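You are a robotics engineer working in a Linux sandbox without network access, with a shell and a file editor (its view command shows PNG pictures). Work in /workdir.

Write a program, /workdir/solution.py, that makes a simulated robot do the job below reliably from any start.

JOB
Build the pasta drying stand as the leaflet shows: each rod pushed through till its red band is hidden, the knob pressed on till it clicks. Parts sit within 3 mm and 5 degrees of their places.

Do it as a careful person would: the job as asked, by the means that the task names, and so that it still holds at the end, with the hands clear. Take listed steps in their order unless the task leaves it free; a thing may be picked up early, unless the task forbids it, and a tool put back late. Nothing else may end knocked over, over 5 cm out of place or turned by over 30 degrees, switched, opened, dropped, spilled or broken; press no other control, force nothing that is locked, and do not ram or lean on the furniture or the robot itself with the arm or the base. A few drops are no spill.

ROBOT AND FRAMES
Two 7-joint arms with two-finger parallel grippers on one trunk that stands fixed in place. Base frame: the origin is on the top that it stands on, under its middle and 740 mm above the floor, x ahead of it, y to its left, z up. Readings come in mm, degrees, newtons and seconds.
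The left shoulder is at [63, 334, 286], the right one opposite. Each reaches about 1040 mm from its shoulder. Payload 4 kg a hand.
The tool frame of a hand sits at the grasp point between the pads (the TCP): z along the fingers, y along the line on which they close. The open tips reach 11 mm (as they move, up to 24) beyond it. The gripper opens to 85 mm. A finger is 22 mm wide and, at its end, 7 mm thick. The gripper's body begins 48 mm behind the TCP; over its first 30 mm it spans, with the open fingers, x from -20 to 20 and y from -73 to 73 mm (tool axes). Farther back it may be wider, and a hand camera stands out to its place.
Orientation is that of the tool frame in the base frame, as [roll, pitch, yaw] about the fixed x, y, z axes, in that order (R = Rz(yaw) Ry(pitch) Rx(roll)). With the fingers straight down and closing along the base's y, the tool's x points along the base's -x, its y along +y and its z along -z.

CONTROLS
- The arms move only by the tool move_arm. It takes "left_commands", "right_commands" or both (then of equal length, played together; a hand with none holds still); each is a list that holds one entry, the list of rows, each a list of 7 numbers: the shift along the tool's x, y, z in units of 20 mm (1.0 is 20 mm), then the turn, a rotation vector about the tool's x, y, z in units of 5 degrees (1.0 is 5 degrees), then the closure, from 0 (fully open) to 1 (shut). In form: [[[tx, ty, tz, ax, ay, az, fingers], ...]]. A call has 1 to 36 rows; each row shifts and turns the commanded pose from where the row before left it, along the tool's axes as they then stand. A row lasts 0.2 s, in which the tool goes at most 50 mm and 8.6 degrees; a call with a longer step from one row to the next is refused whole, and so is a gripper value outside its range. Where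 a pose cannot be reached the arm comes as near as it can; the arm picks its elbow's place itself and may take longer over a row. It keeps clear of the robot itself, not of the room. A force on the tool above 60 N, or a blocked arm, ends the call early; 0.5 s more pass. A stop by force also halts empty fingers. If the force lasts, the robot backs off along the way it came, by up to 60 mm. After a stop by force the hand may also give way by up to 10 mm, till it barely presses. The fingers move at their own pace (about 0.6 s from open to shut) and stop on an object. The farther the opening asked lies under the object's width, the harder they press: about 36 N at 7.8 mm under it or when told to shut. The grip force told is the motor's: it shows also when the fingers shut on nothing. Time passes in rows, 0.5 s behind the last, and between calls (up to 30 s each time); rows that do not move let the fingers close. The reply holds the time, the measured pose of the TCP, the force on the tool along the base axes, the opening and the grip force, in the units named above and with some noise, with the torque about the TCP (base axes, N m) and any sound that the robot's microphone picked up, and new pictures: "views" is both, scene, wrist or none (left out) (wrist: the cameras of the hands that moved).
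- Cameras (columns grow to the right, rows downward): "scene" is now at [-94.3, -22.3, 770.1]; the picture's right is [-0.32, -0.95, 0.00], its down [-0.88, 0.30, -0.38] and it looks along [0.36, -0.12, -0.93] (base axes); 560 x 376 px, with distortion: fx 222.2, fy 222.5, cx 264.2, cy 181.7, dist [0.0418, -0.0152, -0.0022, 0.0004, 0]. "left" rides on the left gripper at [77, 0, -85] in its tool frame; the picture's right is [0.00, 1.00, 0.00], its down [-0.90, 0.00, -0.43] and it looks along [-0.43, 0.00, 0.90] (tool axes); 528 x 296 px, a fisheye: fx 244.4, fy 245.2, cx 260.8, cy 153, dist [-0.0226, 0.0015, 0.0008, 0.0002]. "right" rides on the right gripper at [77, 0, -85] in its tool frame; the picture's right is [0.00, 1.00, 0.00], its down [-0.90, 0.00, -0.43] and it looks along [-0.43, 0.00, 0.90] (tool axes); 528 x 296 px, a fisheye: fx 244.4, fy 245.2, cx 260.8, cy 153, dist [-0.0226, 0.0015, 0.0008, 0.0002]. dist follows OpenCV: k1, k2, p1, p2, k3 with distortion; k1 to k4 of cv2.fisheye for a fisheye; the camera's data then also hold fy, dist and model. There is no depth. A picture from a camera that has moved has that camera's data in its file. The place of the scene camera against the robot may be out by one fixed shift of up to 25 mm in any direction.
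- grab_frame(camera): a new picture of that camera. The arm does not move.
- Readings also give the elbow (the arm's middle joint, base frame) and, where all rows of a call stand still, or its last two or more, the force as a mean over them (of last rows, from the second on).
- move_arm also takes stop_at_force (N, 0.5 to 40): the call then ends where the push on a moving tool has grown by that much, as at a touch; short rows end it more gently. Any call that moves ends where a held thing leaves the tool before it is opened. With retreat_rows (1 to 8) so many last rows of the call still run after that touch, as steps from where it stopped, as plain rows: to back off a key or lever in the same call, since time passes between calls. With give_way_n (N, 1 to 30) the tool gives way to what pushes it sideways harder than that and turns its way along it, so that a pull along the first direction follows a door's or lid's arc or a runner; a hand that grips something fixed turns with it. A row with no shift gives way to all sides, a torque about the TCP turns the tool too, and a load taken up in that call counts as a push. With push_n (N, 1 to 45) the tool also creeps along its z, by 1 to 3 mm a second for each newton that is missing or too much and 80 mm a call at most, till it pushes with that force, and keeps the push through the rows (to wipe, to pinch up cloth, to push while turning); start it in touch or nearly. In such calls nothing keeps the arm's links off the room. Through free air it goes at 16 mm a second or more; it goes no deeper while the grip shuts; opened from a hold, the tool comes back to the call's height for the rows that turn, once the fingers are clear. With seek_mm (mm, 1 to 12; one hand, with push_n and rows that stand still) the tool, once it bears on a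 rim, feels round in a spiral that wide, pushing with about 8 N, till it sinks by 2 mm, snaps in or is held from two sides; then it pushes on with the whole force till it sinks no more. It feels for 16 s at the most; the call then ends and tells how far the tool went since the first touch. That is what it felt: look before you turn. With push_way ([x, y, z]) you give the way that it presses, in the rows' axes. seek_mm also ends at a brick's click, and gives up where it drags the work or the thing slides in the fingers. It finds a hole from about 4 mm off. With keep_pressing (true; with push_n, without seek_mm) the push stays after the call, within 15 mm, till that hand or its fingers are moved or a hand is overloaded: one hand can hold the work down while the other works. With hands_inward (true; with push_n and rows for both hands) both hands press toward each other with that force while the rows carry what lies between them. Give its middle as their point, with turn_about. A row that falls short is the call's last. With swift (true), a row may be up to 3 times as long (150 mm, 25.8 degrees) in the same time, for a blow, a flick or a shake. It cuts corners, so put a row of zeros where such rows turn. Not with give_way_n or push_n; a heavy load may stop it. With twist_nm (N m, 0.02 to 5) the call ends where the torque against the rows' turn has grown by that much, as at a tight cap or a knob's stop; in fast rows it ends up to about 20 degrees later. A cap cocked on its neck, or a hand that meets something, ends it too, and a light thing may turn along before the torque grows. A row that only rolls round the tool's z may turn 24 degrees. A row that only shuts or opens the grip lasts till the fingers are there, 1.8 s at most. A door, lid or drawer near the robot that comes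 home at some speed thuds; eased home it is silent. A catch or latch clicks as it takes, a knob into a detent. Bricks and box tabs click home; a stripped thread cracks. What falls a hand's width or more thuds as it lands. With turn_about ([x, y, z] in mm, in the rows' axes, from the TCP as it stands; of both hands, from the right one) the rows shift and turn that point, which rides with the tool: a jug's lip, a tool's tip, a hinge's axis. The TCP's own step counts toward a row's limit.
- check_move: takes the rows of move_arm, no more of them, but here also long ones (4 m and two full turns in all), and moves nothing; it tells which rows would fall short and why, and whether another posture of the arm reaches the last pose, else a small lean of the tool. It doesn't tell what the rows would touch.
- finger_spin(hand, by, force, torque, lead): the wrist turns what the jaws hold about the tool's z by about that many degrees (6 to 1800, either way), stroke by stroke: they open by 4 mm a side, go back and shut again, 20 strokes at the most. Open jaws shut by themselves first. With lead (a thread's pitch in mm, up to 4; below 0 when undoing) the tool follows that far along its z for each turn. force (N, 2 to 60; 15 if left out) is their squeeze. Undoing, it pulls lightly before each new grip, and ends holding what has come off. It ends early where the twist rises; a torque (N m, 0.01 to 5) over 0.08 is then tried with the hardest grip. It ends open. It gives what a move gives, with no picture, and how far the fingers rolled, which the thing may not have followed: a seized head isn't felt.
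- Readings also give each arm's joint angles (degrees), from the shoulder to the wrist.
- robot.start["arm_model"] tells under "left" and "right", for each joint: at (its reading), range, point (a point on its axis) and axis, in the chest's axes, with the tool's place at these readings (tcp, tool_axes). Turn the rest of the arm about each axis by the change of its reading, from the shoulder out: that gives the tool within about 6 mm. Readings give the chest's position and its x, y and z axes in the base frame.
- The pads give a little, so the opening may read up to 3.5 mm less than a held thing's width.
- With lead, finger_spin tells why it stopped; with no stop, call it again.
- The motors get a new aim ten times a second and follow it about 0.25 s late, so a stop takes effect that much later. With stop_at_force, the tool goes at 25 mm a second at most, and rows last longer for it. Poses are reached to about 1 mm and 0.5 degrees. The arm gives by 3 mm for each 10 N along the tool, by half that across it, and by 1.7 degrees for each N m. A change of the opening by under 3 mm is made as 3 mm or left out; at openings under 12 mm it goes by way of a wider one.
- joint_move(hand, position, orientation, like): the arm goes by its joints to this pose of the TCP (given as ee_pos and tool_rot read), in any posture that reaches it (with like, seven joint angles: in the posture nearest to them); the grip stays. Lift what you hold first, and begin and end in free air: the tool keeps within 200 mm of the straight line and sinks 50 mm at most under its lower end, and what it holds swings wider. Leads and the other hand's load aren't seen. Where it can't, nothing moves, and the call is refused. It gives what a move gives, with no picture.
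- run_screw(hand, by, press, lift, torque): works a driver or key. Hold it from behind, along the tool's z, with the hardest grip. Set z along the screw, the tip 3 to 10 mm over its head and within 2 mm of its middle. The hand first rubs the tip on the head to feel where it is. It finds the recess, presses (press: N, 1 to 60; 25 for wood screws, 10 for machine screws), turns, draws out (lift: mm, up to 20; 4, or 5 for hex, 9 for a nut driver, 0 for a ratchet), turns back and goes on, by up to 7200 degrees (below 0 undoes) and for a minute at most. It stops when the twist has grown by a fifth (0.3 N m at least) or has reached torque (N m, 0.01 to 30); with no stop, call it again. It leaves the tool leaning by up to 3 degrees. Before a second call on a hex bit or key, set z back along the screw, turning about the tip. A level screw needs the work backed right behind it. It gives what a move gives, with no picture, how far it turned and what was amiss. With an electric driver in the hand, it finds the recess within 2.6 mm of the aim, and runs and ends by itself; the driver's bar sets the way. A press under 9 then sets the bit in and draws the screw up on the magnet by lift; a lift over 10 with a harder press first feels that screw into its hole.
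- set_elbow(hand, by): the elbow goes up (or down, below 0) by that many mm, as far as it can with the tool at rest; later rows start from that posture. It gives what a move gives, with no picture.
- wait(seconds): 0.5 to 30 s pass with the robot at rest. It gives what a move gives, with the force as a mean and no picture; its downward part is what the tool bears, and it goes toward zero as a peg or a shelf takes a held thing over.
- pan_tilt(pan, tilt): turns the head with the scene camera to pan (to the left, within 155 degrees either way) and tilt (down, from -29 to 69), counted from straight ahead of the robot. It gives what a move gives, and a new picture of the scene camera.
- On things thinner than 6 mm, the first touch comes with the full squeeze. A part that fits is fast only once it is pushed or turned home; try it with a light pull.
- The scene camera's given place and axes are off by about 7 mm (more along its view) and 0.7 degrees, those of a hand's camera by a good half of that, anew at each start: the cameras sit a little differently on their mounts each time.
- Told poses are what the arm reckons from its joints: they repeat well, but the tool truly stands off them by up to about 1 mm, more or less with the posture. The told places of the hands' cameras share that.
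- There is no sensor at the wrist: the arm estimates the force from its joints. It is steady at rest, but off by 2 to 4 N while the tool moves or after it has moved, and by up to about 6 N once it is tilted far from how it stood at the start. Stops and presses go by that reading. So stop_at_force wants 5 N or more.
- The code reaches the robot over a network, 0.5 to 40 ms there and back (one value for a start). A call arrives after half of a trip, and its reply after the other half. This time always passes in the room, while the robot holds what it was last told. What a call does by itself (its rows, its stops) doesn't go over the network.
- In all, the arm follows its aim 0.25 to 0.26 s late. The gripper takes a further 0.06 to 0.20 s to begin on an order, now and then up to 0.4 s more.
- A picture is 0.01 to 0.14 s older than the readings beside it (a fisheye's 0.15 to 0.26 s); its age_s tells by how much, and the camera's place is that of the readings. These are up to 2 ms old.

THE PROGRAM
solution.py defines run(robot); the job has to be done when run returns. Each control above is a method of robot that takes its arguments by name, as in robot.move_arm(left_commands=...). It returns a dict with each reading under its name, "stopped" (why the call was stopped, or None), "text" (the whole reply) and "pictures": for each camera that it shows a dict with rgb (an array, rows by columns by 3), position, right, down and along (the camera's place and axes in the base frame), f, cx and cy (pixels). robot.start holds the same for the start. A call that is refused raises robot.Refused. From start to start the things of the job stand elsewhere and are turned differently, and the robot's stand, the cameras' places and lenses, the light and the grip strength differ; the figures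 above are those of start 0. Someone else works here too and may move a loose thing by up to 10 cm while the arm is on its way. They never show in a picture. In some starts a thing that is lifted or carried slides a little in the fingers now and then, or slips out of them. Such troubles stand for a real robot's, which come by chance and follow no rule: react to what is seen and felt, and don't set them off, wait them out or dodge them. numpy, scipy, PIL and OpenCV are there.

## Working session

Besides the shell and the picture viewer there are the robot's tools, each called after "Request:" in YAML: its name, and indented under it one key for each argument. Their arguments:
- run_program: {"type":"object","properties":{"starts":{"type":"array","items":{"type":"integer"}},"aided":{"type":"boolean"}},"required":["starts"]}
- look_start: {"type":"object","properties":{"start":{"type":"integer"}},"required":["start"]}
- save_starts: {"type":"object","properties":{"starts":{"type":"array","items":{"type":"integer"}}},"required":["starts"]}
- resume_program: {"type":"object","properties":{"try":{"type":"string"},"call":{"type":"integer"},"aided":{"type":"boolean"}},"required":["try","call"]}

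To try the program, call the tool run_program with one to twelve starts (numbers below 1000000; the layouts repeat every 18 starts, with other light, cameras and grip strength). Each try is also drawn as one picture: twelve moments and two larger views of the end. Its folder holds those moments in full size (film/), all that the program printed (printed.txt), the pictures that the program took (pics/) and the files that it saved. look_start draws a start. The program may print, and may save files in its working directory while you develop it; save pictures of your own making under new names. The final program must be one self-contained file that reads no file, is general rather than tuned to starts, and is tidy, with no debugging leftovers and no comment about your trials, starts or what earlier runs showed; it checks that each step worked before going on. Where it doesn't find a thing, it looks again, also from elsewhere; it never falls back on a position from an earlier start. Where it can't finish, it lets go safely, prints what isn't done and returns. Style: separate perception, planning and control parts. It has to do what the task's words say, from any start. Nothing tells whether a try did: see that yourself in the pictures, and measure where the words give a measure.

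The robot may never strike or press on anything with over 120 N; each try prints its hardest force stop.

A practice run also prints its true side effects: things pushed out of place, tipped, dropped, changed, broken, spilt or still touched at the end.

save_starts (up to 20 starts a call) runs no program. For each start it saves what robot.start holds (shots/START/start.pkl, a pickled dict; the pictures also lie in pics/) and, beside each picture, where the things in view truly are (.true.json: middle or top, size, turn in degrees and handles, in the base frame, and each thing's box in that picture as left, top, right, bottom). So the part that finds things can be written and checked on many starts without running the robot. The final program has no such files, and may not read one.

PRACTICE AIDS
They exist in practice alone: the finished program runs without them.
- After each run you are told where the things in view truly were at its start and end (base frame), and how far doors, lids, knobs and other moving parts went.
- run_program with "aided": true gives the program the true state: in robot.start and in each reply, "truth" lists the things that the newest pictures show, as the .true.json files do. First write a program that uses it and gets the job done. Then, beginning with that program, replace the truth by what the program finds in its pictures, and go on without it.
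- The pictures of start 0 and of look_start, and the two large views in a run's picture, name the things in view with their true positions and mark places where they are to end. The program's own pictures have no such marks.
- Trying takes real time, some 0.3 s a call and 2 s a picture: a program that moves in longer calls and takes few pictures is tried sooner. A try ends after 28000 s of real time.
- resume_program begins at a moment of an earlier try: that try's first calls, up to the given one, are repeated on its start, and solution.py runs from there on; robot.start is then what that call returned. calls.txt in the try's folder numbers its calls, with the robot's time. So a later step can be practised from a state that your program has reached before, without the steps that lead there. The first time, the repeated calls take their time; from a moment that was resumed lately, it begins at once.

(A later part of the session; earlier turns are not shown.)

```bash
cd /workdir && cat src/a_head.py src/b_parts.py src/c1_view.py
```

```text
"""Builds the pasta drying stand with two arms.

The order is the leaflet's: lower foot bar, upper foot bar, post, the nine rods
from the bottom up, knob.  Lengths are in mm and angles in degrees; a pose is a
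4x4 matrix in the base frame.

Parts of this file:
  geometry    poses, and the shapes of the kit's parts
  perception  finding parts in pictures and fitting their outlines
  planning    kinematics, clearances, paths, grips and places
  control     moving the arms, and the steps of the job with their checks
"""
import collections
import contextlib
import copy
import functools
import itertools

import cv2
import numpy as np
from scipy import linalg, ndimage
from scipy.spatial.transform import Rotation


class Trouble(Exception):
    """A step did not work as planned."""


# =============================================================================
# Geometry
# =============================================================================

X, Y, Z = np.eye(3)


def unit(v):
    v = np.asarray(v, float)
    return v / (np.linalg.norm(v, axis=-1, keepdims=True) + 1e-12)


def heading(azimuth):
    """The level direction at this azimuth."""
    return np.array([np.cos(np.radians(azimuth)), np.sin(np.radians(azimuth)), 0.0])


def azimuth_of(v):
    return float(np.degrees(np.arctan2(v[1], v[0])))


def wrap(angle, period=360.0):
    return (angle + period / 2) % period - period / 2


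def rotation(vector):
    return Rotation.from_rotvec(np.radians(vector)).as_matrix()


def rotation_vector(matrix):
    return np.degrees(Rotation.from_matrix(matrix).as_rotvec())


def roll_pitch_yaw(matrix):
    roll = np.degrees(np.arctan2(matrix[2, 1], matrix[2, 2]))
    rest = matrix @ rotation(-roll * X)
    return [float(roll), *np.degrees(np.arctan2([-rest[2, 0], -rest[0, 1]], [rest[2, 2], rest[1, 1]])).tolist()]


def pose(position=(0, 0, 0), axes=None):
    result = np.eye(4)
    result[:3, 3] = position
    if axes is not None:
        result[:3, :3] = axes
    return result


def frame(position, z, x):
    """The pose with this z axis whose x axis is nearest to the given one."""
    z = unit(z)
    x = unit(x - z * np.dot(x, z))
    return pose(position, np.column_stack([x, np.cross(z, x), z]))


def inverse(T):
    return pose(-T[:3, :3].T @ T[:3, 3], T[:3, :3].T)


def apply(T, points):
    return np.asarray(points, float) @ T[:3, :3].T + T[:3, 3]


def shifted(T, offset):
    return pose(offset) @ T


def turned(T, vector, about):
    """The pose turned by a rotation vector (base axes) about a point."""
    return pose(about, rotation(vector)) @ pose(-np.asarray(about, float)) @ T


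def separation(A, B):
    """Distance and angle between two poses."""
    return (float(np.linalg.norm(A[:3, 3] - B[:3, 3])),
            float(np.linalg.norm(rotation_vector(A[:3, :3].T @ B[:3, :3]))))


def between(A, B, share):
    turn = rotation_vector(B[:3, :3] @ A[:3, :3].T)
    return pose(A[:3, 3] + share * (B[:3, 3] - A[:3, 3]), rotation(share * turn) @ A[:3, :3])


def segment_distances(points, starts, ends):
    """Distance of each point (rows) from each segment (columns)."""
    run = ends - starts
    offset = points[..., None, :] - starts
    share = np.clip((offset * run).sum(-1) / ((run * run).sum(-1) + 1e-9), 0, 1)
    return np.linalg.norm(offset - share[..., None] * run, axis=-1)



# =============================================================================
# Geometry: the parts of the kit
# =============================================================================
# An outline is an array with a row for each sample of a visible edge: its place,
# the edge's direction, the way out of the part, and the kind of edge.

KINDS = RIM, TIP, HOLLOW, BAND, BROWN = range(5)


def edge_rows(points, tangents, outward, kind):
    points = np.reshape(points, (-1, 3))
    return np.column_stack([points, np.broadcast_to(tangents, points.shape),
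                            np.broadcast_to(outward, points.shape), np.full(len(points), kind)])


def straight_edge(start, end, outward, kind=RIM, spacing=6.0):
    start, run = np.array(start, float), np.subtract(end, start)
    count = max(2, int(np.linalg.norm(run) / spacing))
    shares = (np.arange(count) + 0.7) / (count + 0.4)
    return edge_rows(start + shares[:, None] * run, unit(run), outward, kind)


def ring(count, phase=0.0):
    """Unit vectors round the z axis."""
    angles = np.radians(phase + np.arange(count) * 360 / count)
    return np.column_stack([np.cos(angles), np.sin(angles), np.zeros(count)])


def prism_outline(profile, half_width, eye, kind=RIM, spacing=6.0):
    """Silhouette of a profile (x, z, counter-clockwise) that is drawn out along y."""
    corners = np.insert(np.array(profile, float), 1, 0, axis=1)
    ends = np.roll(corners, -1, axis=0)
    normals = unit(np.cross(Y, ends - corners))
    facing = ((eye - corners) * normals).sum(1) > 0
    edges = []
    for i, (start, end) in enumerate(zip(corners, ends)):
        for side in (-Y, Y):
            if (eye @ side > half_width) != facing[i]:
                edges.append(straight_edge(start + half_width * side, end + half_width * side,
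                                           normals[i] + side, kind, spacing))
        if facing[i] != facing[i - 1] and np.cross(normals[i - 1], normals[i])[1] < 0:
            edges.append(straight_edge(start - half_width * Y, start + half_width * Y,
                                       normals[i] + normals[i - 1], kind, spacing / 1.5))
    return edges


def cylinder_outline(radius, low, high, eye, kind=RIM, spacing=6.0):
    spread = np.degrees(np.arccos(radius / max(np.hypot(*eye[:2]), radius)))
    sides = [heading(azimuth_of(eye) + way * spread) for way in (-1, 1)]
    return [straight_edge(radius * side + low * Z, radius * side + high * Z, side, kind, spacing)
            for side in sides]


def face_outline(radius, height, way, eye, kind=RIM):
    """The silhouette's share of a cylinder's end face, which looks along way * z."""
    radial = np.array([heading(azimuth_of(eye) + turn) for turn in range(-55, 56, 11)])
    if way * (eye[2] - height) > 0:
        radial = -radial
    return edge_rows(radius * radial + height * Z, np.cross(Z, radial), radial + way * Z, kind)


def ball_outline(radius, centre, eye, count, kind=RIM):
    line = eye - centre
    share = min(radius / np.linalg.norm(line), 1.0)
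    axes = frame(centre, line, Z + 0.01 * X)[:3, :3]
    radial = ring(count) @ axes.T
    points = centre + radius * (share * axes[:, 2] + np.sqrt(1 - share ** 2) * radial)
    return edge_rows(points, np.cross(axes[:, 2], radial), radial, kind)


class Part:
    """A part and its pose: in the base frame, or in the tool frame of the hand that holds it."""

    name = "part"
    middle = np.zeros(3)
    width = 0.0                 # between the fingers
    capsules = ()               # rows of start, end and radius that cover it

    def __init__(self, place):
        self.pose = place
        self.carrier = None     # the side of that hand
        self.rating = 0.0       # how well its outline fitted when it was found

    @property
    def centre(self):
        return apply(self.pose, self.middle)

    @property
    def lifted(self):
        """Whether it is off the table, where it may be in shade and before any background."""
        return bool(self.carrier) or self.centre[2] > 60

    def capsules_at(self, place):
        own = np.array(self.capsules, float)
        return np.column_stack([apply(place, own[:, :3]), apply(place, own[:, 3:6]), own[:, 6]])


class Bar(Part):
    """A foot bar: origin under its middle, x along it."""

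    LENGTH, WIDTH, HEIGHT = 260.0, 50.0, 30.0
    middle, width = 15.0 * Z, WIDTH
    capsules = [(-117, y, 15, 117, y, 15, 16) for y in (-10.5, 10.5)]

    def outline(self, eye):
        edges = prism_outline(self.profile, self.WIDTH / 2, eye)
        height, half = self.mortise
        if eye[2] > height:
            for across, along in ((X, Y), (-X, Y), (Y, X), (-Y, X)):
                centre, run = half * across + height * Z, 0.8 * half * along
                edges.append(straight_edge(centre - run, centre + run, -across, HOLLOW, 2.0))
        return np.vstack(edges)


class LowerBar(Bar):
    name = "lower foot bar"
    profile = [(-130, 0), (130, 0), (130, 20.3), (109.5, 30), (26, 30), (26, 15), (-26, 15),
               (-26, 30), (-109.5, 30), (-130, 20.3)]
    mortise = 15.0, np.array([12.3, 7.3, 0])


class UpperBar(Bar):
    name = "upper foot bar"
    profile = [(-130, 0), (-26, 0), (-26, 15), (26, 15), (26, 0), (130, 0), (130, 20.3),
               (109.5, 30), (-109.5, 30), (-130, 20.3)]
    mortise = 30.0, np.array([7.3, 12.3, 0])


class Feet(LowerBar):
    """Both foot bars, crossed; the origin and axes are the lower one's."""

    def outline(self, eye):
        arms = []
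        for axes in (np.eye(3), rotation(90 * Z)):
            rows = np.vstack(prism_outline(self.profile, self.WIDTH / 2, eye @ axes))
            rows = rows[np.abs(rows[:, 0]) > 50]
            arms.append(np.hstack([rows[:, i:i + 3] @ axes.T for i in (0, 3, 6)] + [rows[:, 9:]]))
        return np.vstack(arms)


class Post(Part):
    """The post: origin in its shoulder, z up it, x along the tenon's long side."""

    name = "post"
    RADIUS, LENGTH, TENON, PIN, BORE = 19.0, 300.0, 28.0, 15.0, 6.25
    middle, width = 143.5 * Z, 2 * RADIUS
    capsules = [(0, 0, 12, 0, 0, 288, 20), (0, 0, -17, 0, 0, 0, 13), (0, 0, 300, 0, 0, 310, 6)]
    holes = [frame((121.3 + 20 * i) * Z, heading(20 * i), Z) for i in range(9)]
    filled = 0                  # so many holes, from the bottom, have a rod in them

    def outline(self, eye):
        top = self.LENGTH
        edges = cylinder_outline(self.RADIUS, 3, top - 5, eye, spacing=5.0)
        edges += [face_outline(self.RADIUS, 0, -1, eye)]
        edges += cylinder_outline(5.0, top + 2, top + 10, eye, spacing=2.0)
        tenon = [(-11.2, -self.TENON), (11.2, -self.TENON), (12, -20), (12, -2), (-12, -2), (-12, -20)]
        tenon = np.vstack(prism_outline(tenon, 7.0, eye, TIP, 3.0))
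        tenon[:, 1] *= np.interp(tenon[:, 2], [-self.TENON, -20], [0.88, 1])
        edges.append(tenon[tenon[:, 2] < -3])
        around = ring(14)
        for hole, way in itertools.product(self.holes[self.filled:], (-1, 1)):
            axis, centre = way * hole[:3, 2], hole[:3, 3]
            if unit(eye - centre - self.RADIUS * axis) @ axis > 0.5:
                side = np.cross(Z, axis)
                radial = around[:, :1] * side + around[:, 1:2] * Z
                along = around[:, :1] * Z - around[:, 1:2] * side
                depth = np.sqrt(self.RADIUS ** 2 - (self.BORE * around[:, :1]) ** 2)
                along = along + axis * self.BORE * around[:, :1] * around[:, 1:2] / depth
                edges.append(edge_rows(centre + self.BORE * radial + depth * axis, along,
                                       -radial, HOLLOW))
        return np.vstack(edges)


class Rod(Part):
    """A drying rod: origin in its middle, z along it."""

    name = "rod"
    RADIUS, HALF, BAND, SLIVER = 6.0, 150.0, 18.8, 1.1
    width = 2 * RADIUS
    capsules = [(0, 0, -144, 0, 0, 144, 6)]

    def outline(self, eye):
        edges = []
        front = np.array([heading(azimuth_of(eye) + turn) for turn in range(-36, 37, 18)])
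        for way in (-1, 1):
            edges += cylinder_outline(self.RADIUS, way * 22, way * 143, eye)
            edges.append(edge_rows(self.RADIUS * front + way * self.BAND * Z, np.cross(Z, front),
                                   -way * Z, BAND))
            end_on = abs(unit(eye - way * self.HALF * Z)[2]) > 0.82
            radius, height = (self.RADIUS, self.HALF - 3.5) if end_on else (3.6, self.HALF)
            edges.append(face_outline(radius, way * height, way, eye, TIP)[2:-2])
        return np.vstack(edges)


class Knob(Part):
    """The knob: origin in the middle of its ball, z from the socket to the top."""

    name = "knob"
    RADIUS, NECK, DEPTH = 17.0, 12.5, 25.0
    width = 2 * RADIUS
    capsules = [(0, 0, 0, 0, 0, 0, 17), (0, 0, -15, 0, 0, -15, 14)]

    def outline(self, eye):
        ball = ball_outline(self.RADIUS, np.zeros(3), eye, 36, BROWN)
        neck = np.vstack([*cylinder_outline(self.NECK, -self.DEPTH, -12, eye, BROWN, 2.0),
                          face_outline(self.NECK, -self.DEPTH, -1, eye, BROWN)])
        stem = np.linspace(-self.DEPTH + 4, -10, 4)[:, None] * Z

        def sight_gaps(rows, centres):
            rays = unit(rows[:, None, :3] - eye)
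            return np.linalg.norm(np.cross(centres - eye, rays), axis=-1).min(1)

        return np.vstack([ball[sight_gaps(ball, stem) > self.NECK + 1.5],
                          neck[sight_gaps(neck, np.zeros((1, 3))) > self.RADIUS + 0.7]])


# =============================================================================
# Perception: pictures
# =============================================================================

FAR = 5000.0


class Camera:
    """What has been learnt about a hand's camera."""

    UNKNOWN = np.diag(np.array([4.0, 4.0, 7.0, 0.4, 0.4, 0.4]) ** -2)

    def __init__(self, side):
        self.side = side
        self.mount = np.eye(4)              # where it truly sits, from its told place
        self.certainty = self.UNKNOWN
        self.tint = np.array([-0.17, -0.27])    # the table's log(R/G) and log(B/G)


def ramp(value, zero, one):
    return np.clip((value - zero) / (one - zero), 0, 1)


class View:
    """A picture from a hand's fisheye camera.

    tools holds both hands' poses at that time, and screens are spheres that cover the robot.
    """

    def __init__(self, picture, camera, tools, screens):
        self.rgb = np.asarray(picture["rgb"], np.float32)
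        self.camera, self.tools = camera, tools
        self.told = frame(picture["position"], picture["along"], np.array(picture["right"]))
        self.focal = np.array([picture["f"], picture["fy"]])
        self.centre = np.array([picture["cx"], picture["cy"]])
        self.lens = np.r_[1.0, picture["dist"][:4]]
        self.depth = self.free_depth(screens)
        self.clear = np.float32(self.depth == FAR)
        self.table, self.wood, self.warm, self.brown, self.red = self.materials()

    @property
    def pose(self):
        return self.told @ self.camera.mount

    @property
    def eye(self):
        return self.pose[:3, 3]

    def pixels(self, local):
        """Pixels of points that are given in the camera's frame."""
        off_axis = np.hypot(local[..., 0], local[..., 1]) + 1e-9
        angle = np.arctan2(off_axis, local[..., 2])
        bent = angle * np.polynomial.polynomial.polyval(np.minimum(angle, 1.6) ** 2, self.lens)
        return local[..., :2] * (bent / off_axis)[..., None] * self.focal + self.centre

    def project(self, points):
        return self.pixels(apply(inverse(self.pose), points))

    def sample(self, image, pixels, how=cv2.INTER_LINEAR):
        """Values of an image of the picture's size at an array of pixels; 0 outside it."""
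        grid = np.reshape(pixels, (-1, pixels.shape[-2], 2)).astype(np.float32)
        values = cv2.remap(image, grid, None, how)
        return values.reshape(pixels.shape[:-1] + image.shape[2:])

    def free_depth(self, screens):
        """For each pixel, how far the camera sees before the robot is in the way."""
        rows, columns = np.indices(self.rgb.shape[:2])
        off_centre = np.hypot(columns - self.centre[0], rows - self.centre[1])
        depth = np.full(self.rgb.shape[:2], FAR, np.float32)
        centres = apply(inverse(self.pose), screens[:, :3])
        distances = np.linalg.norm(centres, axis=1)
        for i in np.argsort(screens[:, 3] - distances):
            if distances[i] > screens[i, 3] + 12 and centres[i, 2] > 0:
                rim = ball_outline(screens[i, 3], centres[i], np.zeros(3), 14)[:, :3]
                cv2.fillPoly(depth, [self.pixels(rim).round().astype(np.int32)],
                             distances[i] - screens[i, 3])
        depth[off_centre > 1.03 * self.focal[0]] = 0
        depth[:3], depth[-3:], depth[:, :3], depth[:, -3:] = 0, 0, 0, 0
        return depth

    def materials(self):
        """How much each pixel looks like the table, lit pale wood, any wood, brown wood and red paint."""
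        logs = np.log(self.rgb + 4)
        hues = logs[..., [0, 2]] - logs[..., [1]]
        bright = self.rgb[..., 1]
        green = (hues[..., 0] < self.camera.tint[0] + 0.09) & (hues[..., 1] < -0.12) & (bright > 55)
        if green.mean() > 0.12:
            self.camera.tint = np.median(hues[green], axis=0)
        r, b = np.moveaxis(hues - self.camera.tint, -1, 0).astype(np.float32)
        blown = ramp(bright, 235, 250)
        table = ramp(r, 0.14, 0.07) * ramp(b, 0.2, 0.12) * ramp(bright, 14, 24) * (1 - blown)
        wood = (np.maximum(ramp(r, 0.08, 0.16), blown) * ramp(r + 0.5 * b, 0.46, 0.38)
                * ramp(self.rgb[..., 0], 60, 100))
        warm = np.maximum(ramp(r, 0.08, 0.16) * ramp(r + 1.5 * b, 0.62, 0.45) * ramp(self.rgb[..., 0], 25, 45),
                          wood)
        brown = (ramp(r, 0.36, 0.46) * ramp(r, 0.95, 0.8) * ramp(b, 0.06, -0.02)
                 * ramp(bright, 175, 145))
        red = ramp(r + 2 * np.minimum(b, 0.1), 0.55, 0.75) * ramp(self.rgb[..., 0], 50, 80)
        return [np.float32(image) for image in (table, wood, warm, brown, red)]
```

```bash
cd /workdir && cat src/c2_fit.py src/g_hand.py
```

```text
# =============================================================================
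# Perception: fitting outlines
# =============================================================================

# How far a pose may be from its first guess, as shifts (mm) and turns (degrees).
FIXED = np.full(6, 1e-3)
FLAT = np.array([10, 10, 0.1, 0.05, 0.05, 6])
LYING = np.array([10, 10, 4, 2.5, 2.5, 6])
LOOSE = np.array([10, 10, 10, 8, 8, 8])
GRIPPED = np.array([4, 0.7, 4, 0.7, 4, 0.7])            # tool axes
ARM_ERROR = np.array([0.5, 0.5, 0.5, 0.1, 0.1, 0.1])

# For each kind of edge, the mix of red, green and blue that drops on the way out.
EDGE_MIX = np.array([[0.8, 0.2, 0], [0.8, 0.2, 0], [0.6, 0.4, 0], [0, 1, 0], [1.6, -1.6, 0]])
CONTRAST = np.array([[0.25, 0.25, 0.25], [1.2, -1.2, 0], [0.4, 0.4, -0.8]]).T     # of any edge


def nudge(change, pivot=np.zeros(3)):
    """The small motion with this shift and this turn about the pivot."""
    return shifted(turned(np.eye(4), change[3:6], pivot), change[:3])


def hidden(points, capsules):
    """Which points a camera at the origin cannot see behind these capsules."""
    result = np.zeros(len(points), bool)
    for capsule in capsules:
        start, run, radius = capsule[:3], capsule[3:6] - capsule[:3], capsule[6]
        rays = unit(points)
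        across = run - (rays @ run)[:, None] * rays
        share = np.clip(-(across @ start) / ((across * across).sum(1) + 1e-9), 0, 1)
        nearest = start + share[:, None] * run
        depth = (nearest * rays).sum(1)
        gap = np.linalg.norm(nearest - depth[:, None] * rays, axis=1)
        entry = depth - np.sqrt(np.maximum(radius ** 2 - gap ** 2, 0))
        result |= (gap < radius + 0.5) & (depth > 0) & (entry < np.linalg.norm(points, axis=1) - 3)
    return result


class Match:
    """A part's outline in one view, and the edges found near it."""

    def __init__(self, view, part, local_pose, reach, blinds):
        """The part's pose and the capsules that may hide it are in the camera's frame."""
        self.view, self.part = view, part
        rows = part.outline(inverse(local_pose)[:3, 3])
        local = apply(local_pose, rows[:, :3])
        pixels = view.pixels(local)
        shown = view.sample(view.depth, pixels, cv2.INTER_NEAREST) > np.linalg.norm(local, axis=1)
        shown &= ~hidden(local, blinds)
        rows, local, pixels = rows[shown], local[shown], pixels[shown]
        self.points, self.kinds = rows[:, :3], rows[:, 9].astype(int)
        along = unit(view.pixels(local + 0.1 * rows[:, 3:6] @ local_pose[:3, :3].T) - pixels)
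        outward = view.pixels(local + 0.1 * rows[:, 6:9] @ local_pose[:3, :3].T) - pixels
        normals = along[:, ::-1] * [1, -1]
        self.normals = normals * np.sign((normals * outward).sum(1))[:, None]
        self.edges, self.found = pixels, np.zeros(len(rows), bool)
        if len(rows):
            self.search(pixels, along, np.linalg.norm(local, axis=1), reach)

    def search(self, pixels, along, distances, reach):
        """Looks across the outline for edges, up to reach mm to either side."""
        view, step = self.view, 0.4
        radii = np.clip(reach * view.focal[0] / distances, 1.8, 22)
        count = int(radii.max() / step) + 6
        offsets = np.arange(-count, count + 1) * step
        lines = pixels[:, None] + offsets[:, None] * self.normals[:, None]
        colours = sum(view.sample(view.rgb, lines + k * along[:, None]) for k in (-0.8, 0, 0.8)) / 3
        slopes = -ndimage.gaussian_filter1d(colours, 0.55 / step, axis=1, order=1) / step
        drop = np.einsum("nsc,nc->ns", slopes, EDGE_MIX[self.kinds])

        def inside(image):
            return np.roll(view.sample(image, lines), 5, axis=1)

        def outside(image):
            return np.roll(view.sample(image, lines), -5, axis=1)

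        kinds, wood, table = self.kinds[:, None], view.wood, outside(view.table)
        if self.part.lifted:
            kinds, wood = np.where(kinds == BROWN, RIM, kinds), view.warm
            drop = np.where(kinds <= TIP, np.linalg.norm(slopes @ CONTRAST, axis=-1), drop)
        rim = inside(wood) * np.maximum(1 - (0.6 if self.part.lifted else 0.85) * outside(wood), table)
        fitting = (outside(view.depth) > distances[:, None]) * np.choose(kinds, [
            rim, rim, inside(wood) * (1 - 0.5 * table), inside(wood) * outside(view.red), inside(view.brown)])
        peaks = (drop >= np.roll(drop, 1, axis=1)) & (drop > np.roll(drop, -1, axis=1))
        scores = (peaks * (np.abs(offsets) <= radii[:, None]) * fitting * np.minimum(drop, 45)
                  / (1 + (offsets / radii[:, None]) ** 2))
        rows, best = np.arange(len(pixels)), scores.argmax(1).clip(1, 2 * count - 1)
        before, top, after = (drop[rows, best + k] for k in (-1, 0, 1))
        fine = np.clip(0.5 * (before - after) / np.minimum(before - 2 * top + after, -1e-6), -1, 1)
        self.edges = pixels + (offsets[best] + step * fine)[:, None] * self.normals
        self.found = scores[rows, best] > 4.5

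    def misses(self, local_pose):
        """How many pixels each sample lies outside its edge, its place, and the gradient there."""
        local = apply(local_pose, self.points)
        reach = [(self.view.pixels(local + shift) * self.normals).sum(1)
                 for shift in (0, 0.01 * X, 0.01 * Y, 0.01 * Z)]
        gradient = (np.array(reach[1:]) - reach[0]).T / 0.01
        return reach[0] - (self.edges * self.normals).sum(1), local, gradient


class Fit:
    """Moves parts until their outlines lie on the edges in some views.

    slack tells for each part how uncertain its pose is.  The arm's error in each view and
    the cameras' mounts are estimated along with them.  With calibrate above 0 the mounts are
    kept, and later fits take their variance to be so many times what was found here.
    among are the parts that may hide others.
    """

    def __init__(self, slack, views, reach=6.0, calibrate=0, among=()):
        self.parts, self.views = list(slack), list(views)
        self.cameras = list(dict.fromkeys(view.camera for view in self.views))
        blocks = [np.diag(np.asarray(slack[part], float) ** -2) for part in self.parts]
        blocks += [np.diag(np.r_[ARM_ERROR, 0.2] ** -2) for _ in self.views]
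        blocks += [camera.certainty for camera in self.cameras]
        ends = np.cumsum([len(block) for block in blocks])
        self.slots = {owner: slice(end - len(block), end) for owner, end, block
                      in zip(self.parts + self.views + self.cameras, ends, blocks)}
        self.prior = linalg.block_diag(*blocks)
        self.change = np.zeros(ends[-1])
        for radius in np.geomspace(reach, 0.6, 4 if reach < 8 else 7):
            self.matches = [Match(view, part, self.local_pose(view, part), radius,
                                  self.blinds(view, [other for other in among if other is not part]))
                            for view, part in itertools.product(self.views, self.parts)]
            self.settle(radius)
        self.support = {part: self.agreement(part) for part in self.parts}
        self.covariance = np.linalg.inv(self.information)
        for part in self.parts:
            part.pose = self.moved(part)
        if calibrate:
            for camera in self.cameras:
                slot = self.slots[camera]
                camera.mount = camera.mount @ nudge(self.change[slot])
                camera.certainty = np.linalg.inv(calibrate * self.covariance[slot, slot])

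    def pivot(self, part):
        return np.zeros(3) if part.carrier else part.centre

    def moved(self, part):
        return nudge(self.change[self.slots[part]], self.pivot(part)) @ part.pose

    def base_in_camera(self, view, part):
        """The frame that the part's pose is given in, as the camera sees it."""
        camera = view.pose @ nudge(self.change[self.slots[view.camera]])
        if part.carrier != view.camera.side:
            camera = camera @ nudge(self.change[self.slots[view]])
        return inverse(camera) @ view.tools[part.carrier] if part.carrier else inverse(camera)

    def local_pose(self, view, part):
        return self.base_in_camera(view, part) @ self.moved(part)

    def blinds(self, view, parts):
        """The capsules of these parts in a camera's frame."""
        return [capsule for part in parts for capsule in part.capsules_at(
            self.local_pose(view, part) if part in self.slots else self.base_in_camera(view, part) @ part.pose)]

    def linearise(self, match):
        """The misses of a match's edges and their derivatives."""
        view, part = match.view, match.part
        misses, local, gradient = (a[match.found] for a in match.misses(self.local_pose(view, part)))
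        base = self.base_in_camera(view, part)
        lever = local - apply(base, self.pivot(part) + self.change[self.slots[part]][:3])
        by_camera = -np.hstack([gradient, np.radians(np.cross(local, gradient))])
        J = np.zeros((len(misses), len(self.change)))
        J[:, self.slots[part]] = np.hstack([gradient @ base[:3, :3],
                                            np.radians(np.cross(lever, gradient)) @ base[:3, :3]])
        J[:, self.slots[view.camera]] = by_camera
        J[:, self.slots[view]] = np.column_stack([by_camera * (part.carrier != view.camera.side),
                                                  np.ones(len(misses))])
        return misses + self.change[self.slots[view]][6], J

    def settle(self, radius):
        misses, J = (np.concatenate(a) for a in zip(*map(self.linearise, self.matches)))
        step = np.zeros(len(self.change))
        for scale in np.geomspace(1 + 1.5 * radius, 0.25 + 0.3 * radius, 8):
            weights = 4 / (1 + ((misses + J @ step) / scale) ** 2) ** 1.5
            self.information = J.T @ (J * weights[:, None]) + self.prior
            step = -np.linalg.solve(self.information,
                                    J.T @ (weights * misses) + self.prior @ self.change)
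        self.change += step

    def agreement(self, part):
        """For each kind of edge, how many samples are in view and how many lie on an edge."""
        counts = np.zeros((len(KINDS), 2))
        for match in self.matches:
            if match.part is part:
                good = np.abs(self.linearise(match)[0]) < 0.9
                counts[:, 0] += np.bincount(match.kinds, minlength=len(KINDS))
                counts[:, 1] += np.bincount(match.kinds[match.found][good], minlength=len(KINDS))
        return counts

    def share(self, part, *kinds):
        """The share of a part's visible outline that lies on edges; low if little is visible."""
        shown, good = self.support[part][list(kinds) or slice(None)].sum(0)
        return good / (shown + 3)

    def doubt(self, part):
        """Standard deviations of a part's shifts and turns."""
        return np.sqrt(np.diag(self.covariance)[self.slots[part]])


def try_pivots(part, views, angles):
    """Turns a carried part about the line on which the fingers close, to where it fits best."""
    def score(guess):
        local = [inverse(view.pose) @ view.tools[part.carrier] @ guess for view in views]
        return sum(Match(view, part, place, 2.0, ()).found.sum() for view, place in zip(views, local))

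    guesses = [turned(part.pose, angle * Y, 10 * Z) for angle in angles]
    scores = ndimage.gaussian_filter1d(np.array([score(guess) for guess in guesses], float), 0.7)
    best = np.argmax(scores * (1 - 0.008 * np.abs(angles)))
    part.pose = guesses[best]
    debug("pivot", angles[best], scores[best])


def band_showing(view, seat, outward):
    """How long the red is on the half of a rod that points outward from its seat, or None if unseen.

    The post is round, so a sliver of about Rod.SLIVER shows from the side when the rod is centred.
    """
    step = 0.25
    reaches = np.arange(12, 75, step)
    front = unit(view.eye - seat - outward * ((view.eye - seat) @ outward))
    lengths = []
    for roll in (-24, -12, 0, 12, 24):
        surface = Rod.RADIUS * rotation(roll * outward) @ front
        local = apply(inverse(view.pose), seat + surface + reaches[:, None] * outward)
        pixels = view.pixels(local)
        shown = view.sample(view.depth, pixels, cv2.INTER_NEAREST) > np.linalg.norm(local, axis=1)
        red, green, _ = view.sample(view.rgb, pixels).T
        yellowness = green / (red + 1)
        wood = np.percentile(yellowness, 65)
        if shown[reaches < 40].all() and 0.4 < wood < 1.02 and np.median(red) > 25:
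            paint = ramp(yellowness, 0.93 * wood, 0.55 * wood) * shown
            patches, _ = ndimage.label(paint > 0)
            amounts = np.bincount(patches, paint)[patches[reaches < 24]]
            lengths.append(step * amounts.max())
    return float(np.median(lengths)) if len(lengths) > 2 else None


def rod_offsets(rods):
    """How far each rod of the stand sits along its z from the line where they all cross."""
    centres = np.array([rod.centre for rod in rods])
    along = np.array([unit(rod.pose[:3, 2] * [1, 1, 0]) for rod in rods])
    across = np.cross(Z, along)
    crossing = np.linalg.lstsq(across, (across * centres).sum(1), rcond=1e-3)[0]
    return ((centres - crossing) * along).sum(1)

# =============================================================================
# Control: one arm
# =============================================================================

class Hand:
    """One arm with its gripper and camera."""

    def __init__(self, rig, side):
        self.rig, self.side = rig, side
        self.chain = Chain(rig.reading, side)
        self.aim = self.pose                # the pose that the arm was last told
        self.closure = 0.0
        self.camera = Camera(side)
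        self.part = None                    # the part that it carries
        self.origin = None                  # the tool pose at which it took that part
        self.steadying = False              # whether it holds the stand

    def read(self, name):
        return np.array(self.rig.reading[f"{self.side}_{name}"], float)

    @property
    def pose(self):
        axes = Rotation.from_euler("xyz", self.read("tool_rot"), degrees=True).as_matrix()
        return pose(self.read("ee_pos"), axes)

    @property
    def joints(self):
        return self.read("joint angles")

    @property
    def opening(self):
        return float(self.read("gripper_width"))

    @property
    def force(self):
        return self.read("ft_force")

    @property
    def busy(self):
        return bool(self.part or self.steadying)

    def holds(self, part):
        return -5.0 < self.opening - part.width < 2.5

    def picture(self):
        picture = self.rig.robot.grab_frame(camera=self.side)["pictures"][self.side]
        screens = [spheres_along(MAST)]
        screens += [hand.spheres(-95 if hand is self else -np.inf) for hand in self.rig.hands]
        tools = {hand.side: hand.pose for hand in self.rig.hands}
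        return View(picture, self.camera, tools, np.vstack(screens))

    def column(self):
        """Spheres that cover the arm's fixed base."""
        return spheres_along([[*self.chain.shoulder[:2], 30, *self.chain.shoulder, 54]], 0.6)

    def spheres(self, behind=-np.inf):
        """Spheres that cover the whole arm, with the hand as far back along the tool as given."""
        return np.vstack([arm_spheres(self.chain, self.joints, self.opening, behind), self.column()])

    def play(self, poses, rest=0, **options):
        """Goes through the poses, one a row.  Returns why it stopped early, or None."""
        poses = [*poses, *[poses[-1] if len(poses) else self.aim] * rest]
        start = self.aim
        for first in range(0, len(poses), 36):
            batch = [self.aim, *poses[first:first + 36]]
            steps = [inverse(a) @ b for a, b in itertools.pairwise(batch)]
            rows = [[*(step[:3, 3] / 20).tolist(), *(rotation_vector(step[:3, :3]) / 5).tolist(),
                     self.closure] for step in steps]
            reply = self.rig.call("move_arm", **{f"{self.side}_commands": [rows]}, **options)
            self.aim = batch[-1]
            far, turn = separation(self.aim, self.pose)
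            if reply["stopped"] or far > 14 or turn > 6:
                debug("  stop", self.side, reply["stopped"], far, turn, self.force, self.opening, reply["time"])
                self.aim = self.pose
                return reply["stopped"] or "it fell short"
        if separation(start, self.aim)[0] > 30 and np.linalg.norm(self.force) < 5:
            self.aim = between(self.aim, self.pose, 0.25)
        return None

    def slide(self, *targets, speed=150.0, rest=0, **options):
        """Straight moves of the tool; speed is in mm a second."""
        poses, here = [], self.aim
        for target in targets:
            far, turn = separation(here, target)
            count = 1 + int(max(far / (0.2 * speed), turn / min(8.0, 0.08 * speed)))
            poses += [between(here, target, (i + 1) / count) for i in range(count)]
            here = target
        return self.play(poses, rest, **options)

    def feel_to(self, target, force, speed=25.0, rest=0):
        """Slides to the target unless something is in the way.  Returns whether it got there.

        The force is only estimated, so a touch counts when it is felt twice.
        """
        for _ in range(2):
            if not self.slide(target, speed=speed, rest=rest, stop_at_force=force):
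                return True
        return separation(self.pose, target)[0] < 1.5

    def settle_at(self, target, way):
        """Slides to the target, and makes up for what the arm falls short along this direction."""
        aim = target
        for _ in range(4):
            self.slide(aim, speed=25, rest=2)
            error = (self.pose[:3, 3] - target[:3, 3]) @ way
            debug("  settle", error)
            if abs(error) < 0.45:
                return
            aim = shifted(aim, -0.8 * np.clip(error, -2, 2) * way)

    def set_opening(self, opening, rest=3):
        """Without rows of rest, the fingers move along with the next move."""
        self.closure = float(np.clip(1 - opening / OPEN, 0, 1))
        self.play([], rest)

    def squeeze(self, part):
        self.set_opening(part.width - 11 if part.width > 20 else 0, 4)

    def swing(self, target, q):
        """Goes by the joints to the target and the posture q, in shorter stages where refused."""
        stride = 80.0
        for _ in range(30):
            share = min(1.0, stride / (np.abs(q - self.joints).max() + 1e-6))
            stage = self.joints + share * (q - self.joints)
            tool = target if share == 1 else self.chain.forward(stage)[0]
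            try:
                stopped = self.rig.call("joint_move", hand=self.side, position=tool[:3, 3].tolist(),
                                        orientation=roll_pitch_yaw(tool[:3, :3]), like=stage.tolist())["stopped"]
            except self.rig.robot.Refused:
                debug("  refused", self.side, stage.round(), stride)
                stride = min(stride, np.abs(q - self.joints).max()) / 2.5
                if stride < 4:
                    break
                continue
            debug("  swing", self.side, stage.round(), stopped)
            self.aim = self.pose if stopped else tool
            if stopped or share == 1:
                return stopped
        return "it found no way"

    def travel(self, space, route, targets, rest=0):
        """Follows a route of postures to the first target, ready to slide through the others.

        A leg is made as rows of tool moves where these bring the arm to about the planned
        posture, and else by the joints.
        """
        poses, here, stopped = [], self.joints, None
        ends = [*self.chain.forward(route)[0][1:-1], targets[0]]
        for station, end in zip(route[1:], ends):
            leg = self.rows_along(here, station, poses[-1] if poses else self.aim, end)
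            arrival = space.track(here, leg, agility=0.2)
            if arrival is not None and joint_distance(arrival, station) < 55:
                poses, here = poses + leg, arrival
            else:
                stopped = stopped or self.play(poses) or self.swing(end, station)
                poses, here = [], self.joints
        stopped = stopped or self.play(poses, rest)
        if not stopped and (self.chain.room(self.joints) < 4 or not space.can_follow(self.joints, targets[1:])):
            stopped = self.swing(targets[0], route[-1]) or self.play([], rest)
        if stopped:
            raise Trouble(f"the {self.side} arm was stopped on its way ({stopped})")

    def rows_along(self, q0, q1, begin, end):
        """Tool poses, a row apart, along a straight line of the joints; eased at both ends."""
        share = np.linspace(0, 1, 41)
        tools = self.chain.forward(q0 + share[:, None] * (q1 - q0))[0]
        costs = [max(far / 44, turn / 7.6) for far, turn in map(separation, tools, tools[1:])]
        progress = np.r_[0, np.cumsum(costs)]
        count = int(np.ceil(progress[-1])) + 1
        sizes = np.ones(count)
        sizes[[0, -1]] = 0.5
        marks = np.interp(np.cumsum(sizes) / sizes.sum() * progress[-1], progress, share)
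        marks[-1] = 1.0
        first, last = inverse(tools[0]) @ begin, inverse(tools[-1]) @ end
        tools = self.chain.forward(q0 + marks[:, None] * (q1 - q0))[0]
        return [tool @ between(first, last, mark) for tool, mark in zip(tools, marks)]


class Rig:
    """The robot: its two hands, its latest readings and what it has heard."""

    def __init__(self, robot):
        self.robot, self.reading = robot, robot.start
        self.clicks = 0
        self.hands = self.left, self.right = Hand(self, "left"), Hand(self, "right")

    def call(self, control, **arguments):
        self.reading = getattr(self.robot, control)(**arguments)
        self.clicks += any(line.startswith("heard") and ("snap" in line or "click" in line)
                           for line in self.reading["text"].splitlines())
        debug_reply(self.reading)
        return self.reading

    def other(self, hand):
        return self.right if hand is self.left else self.left
```

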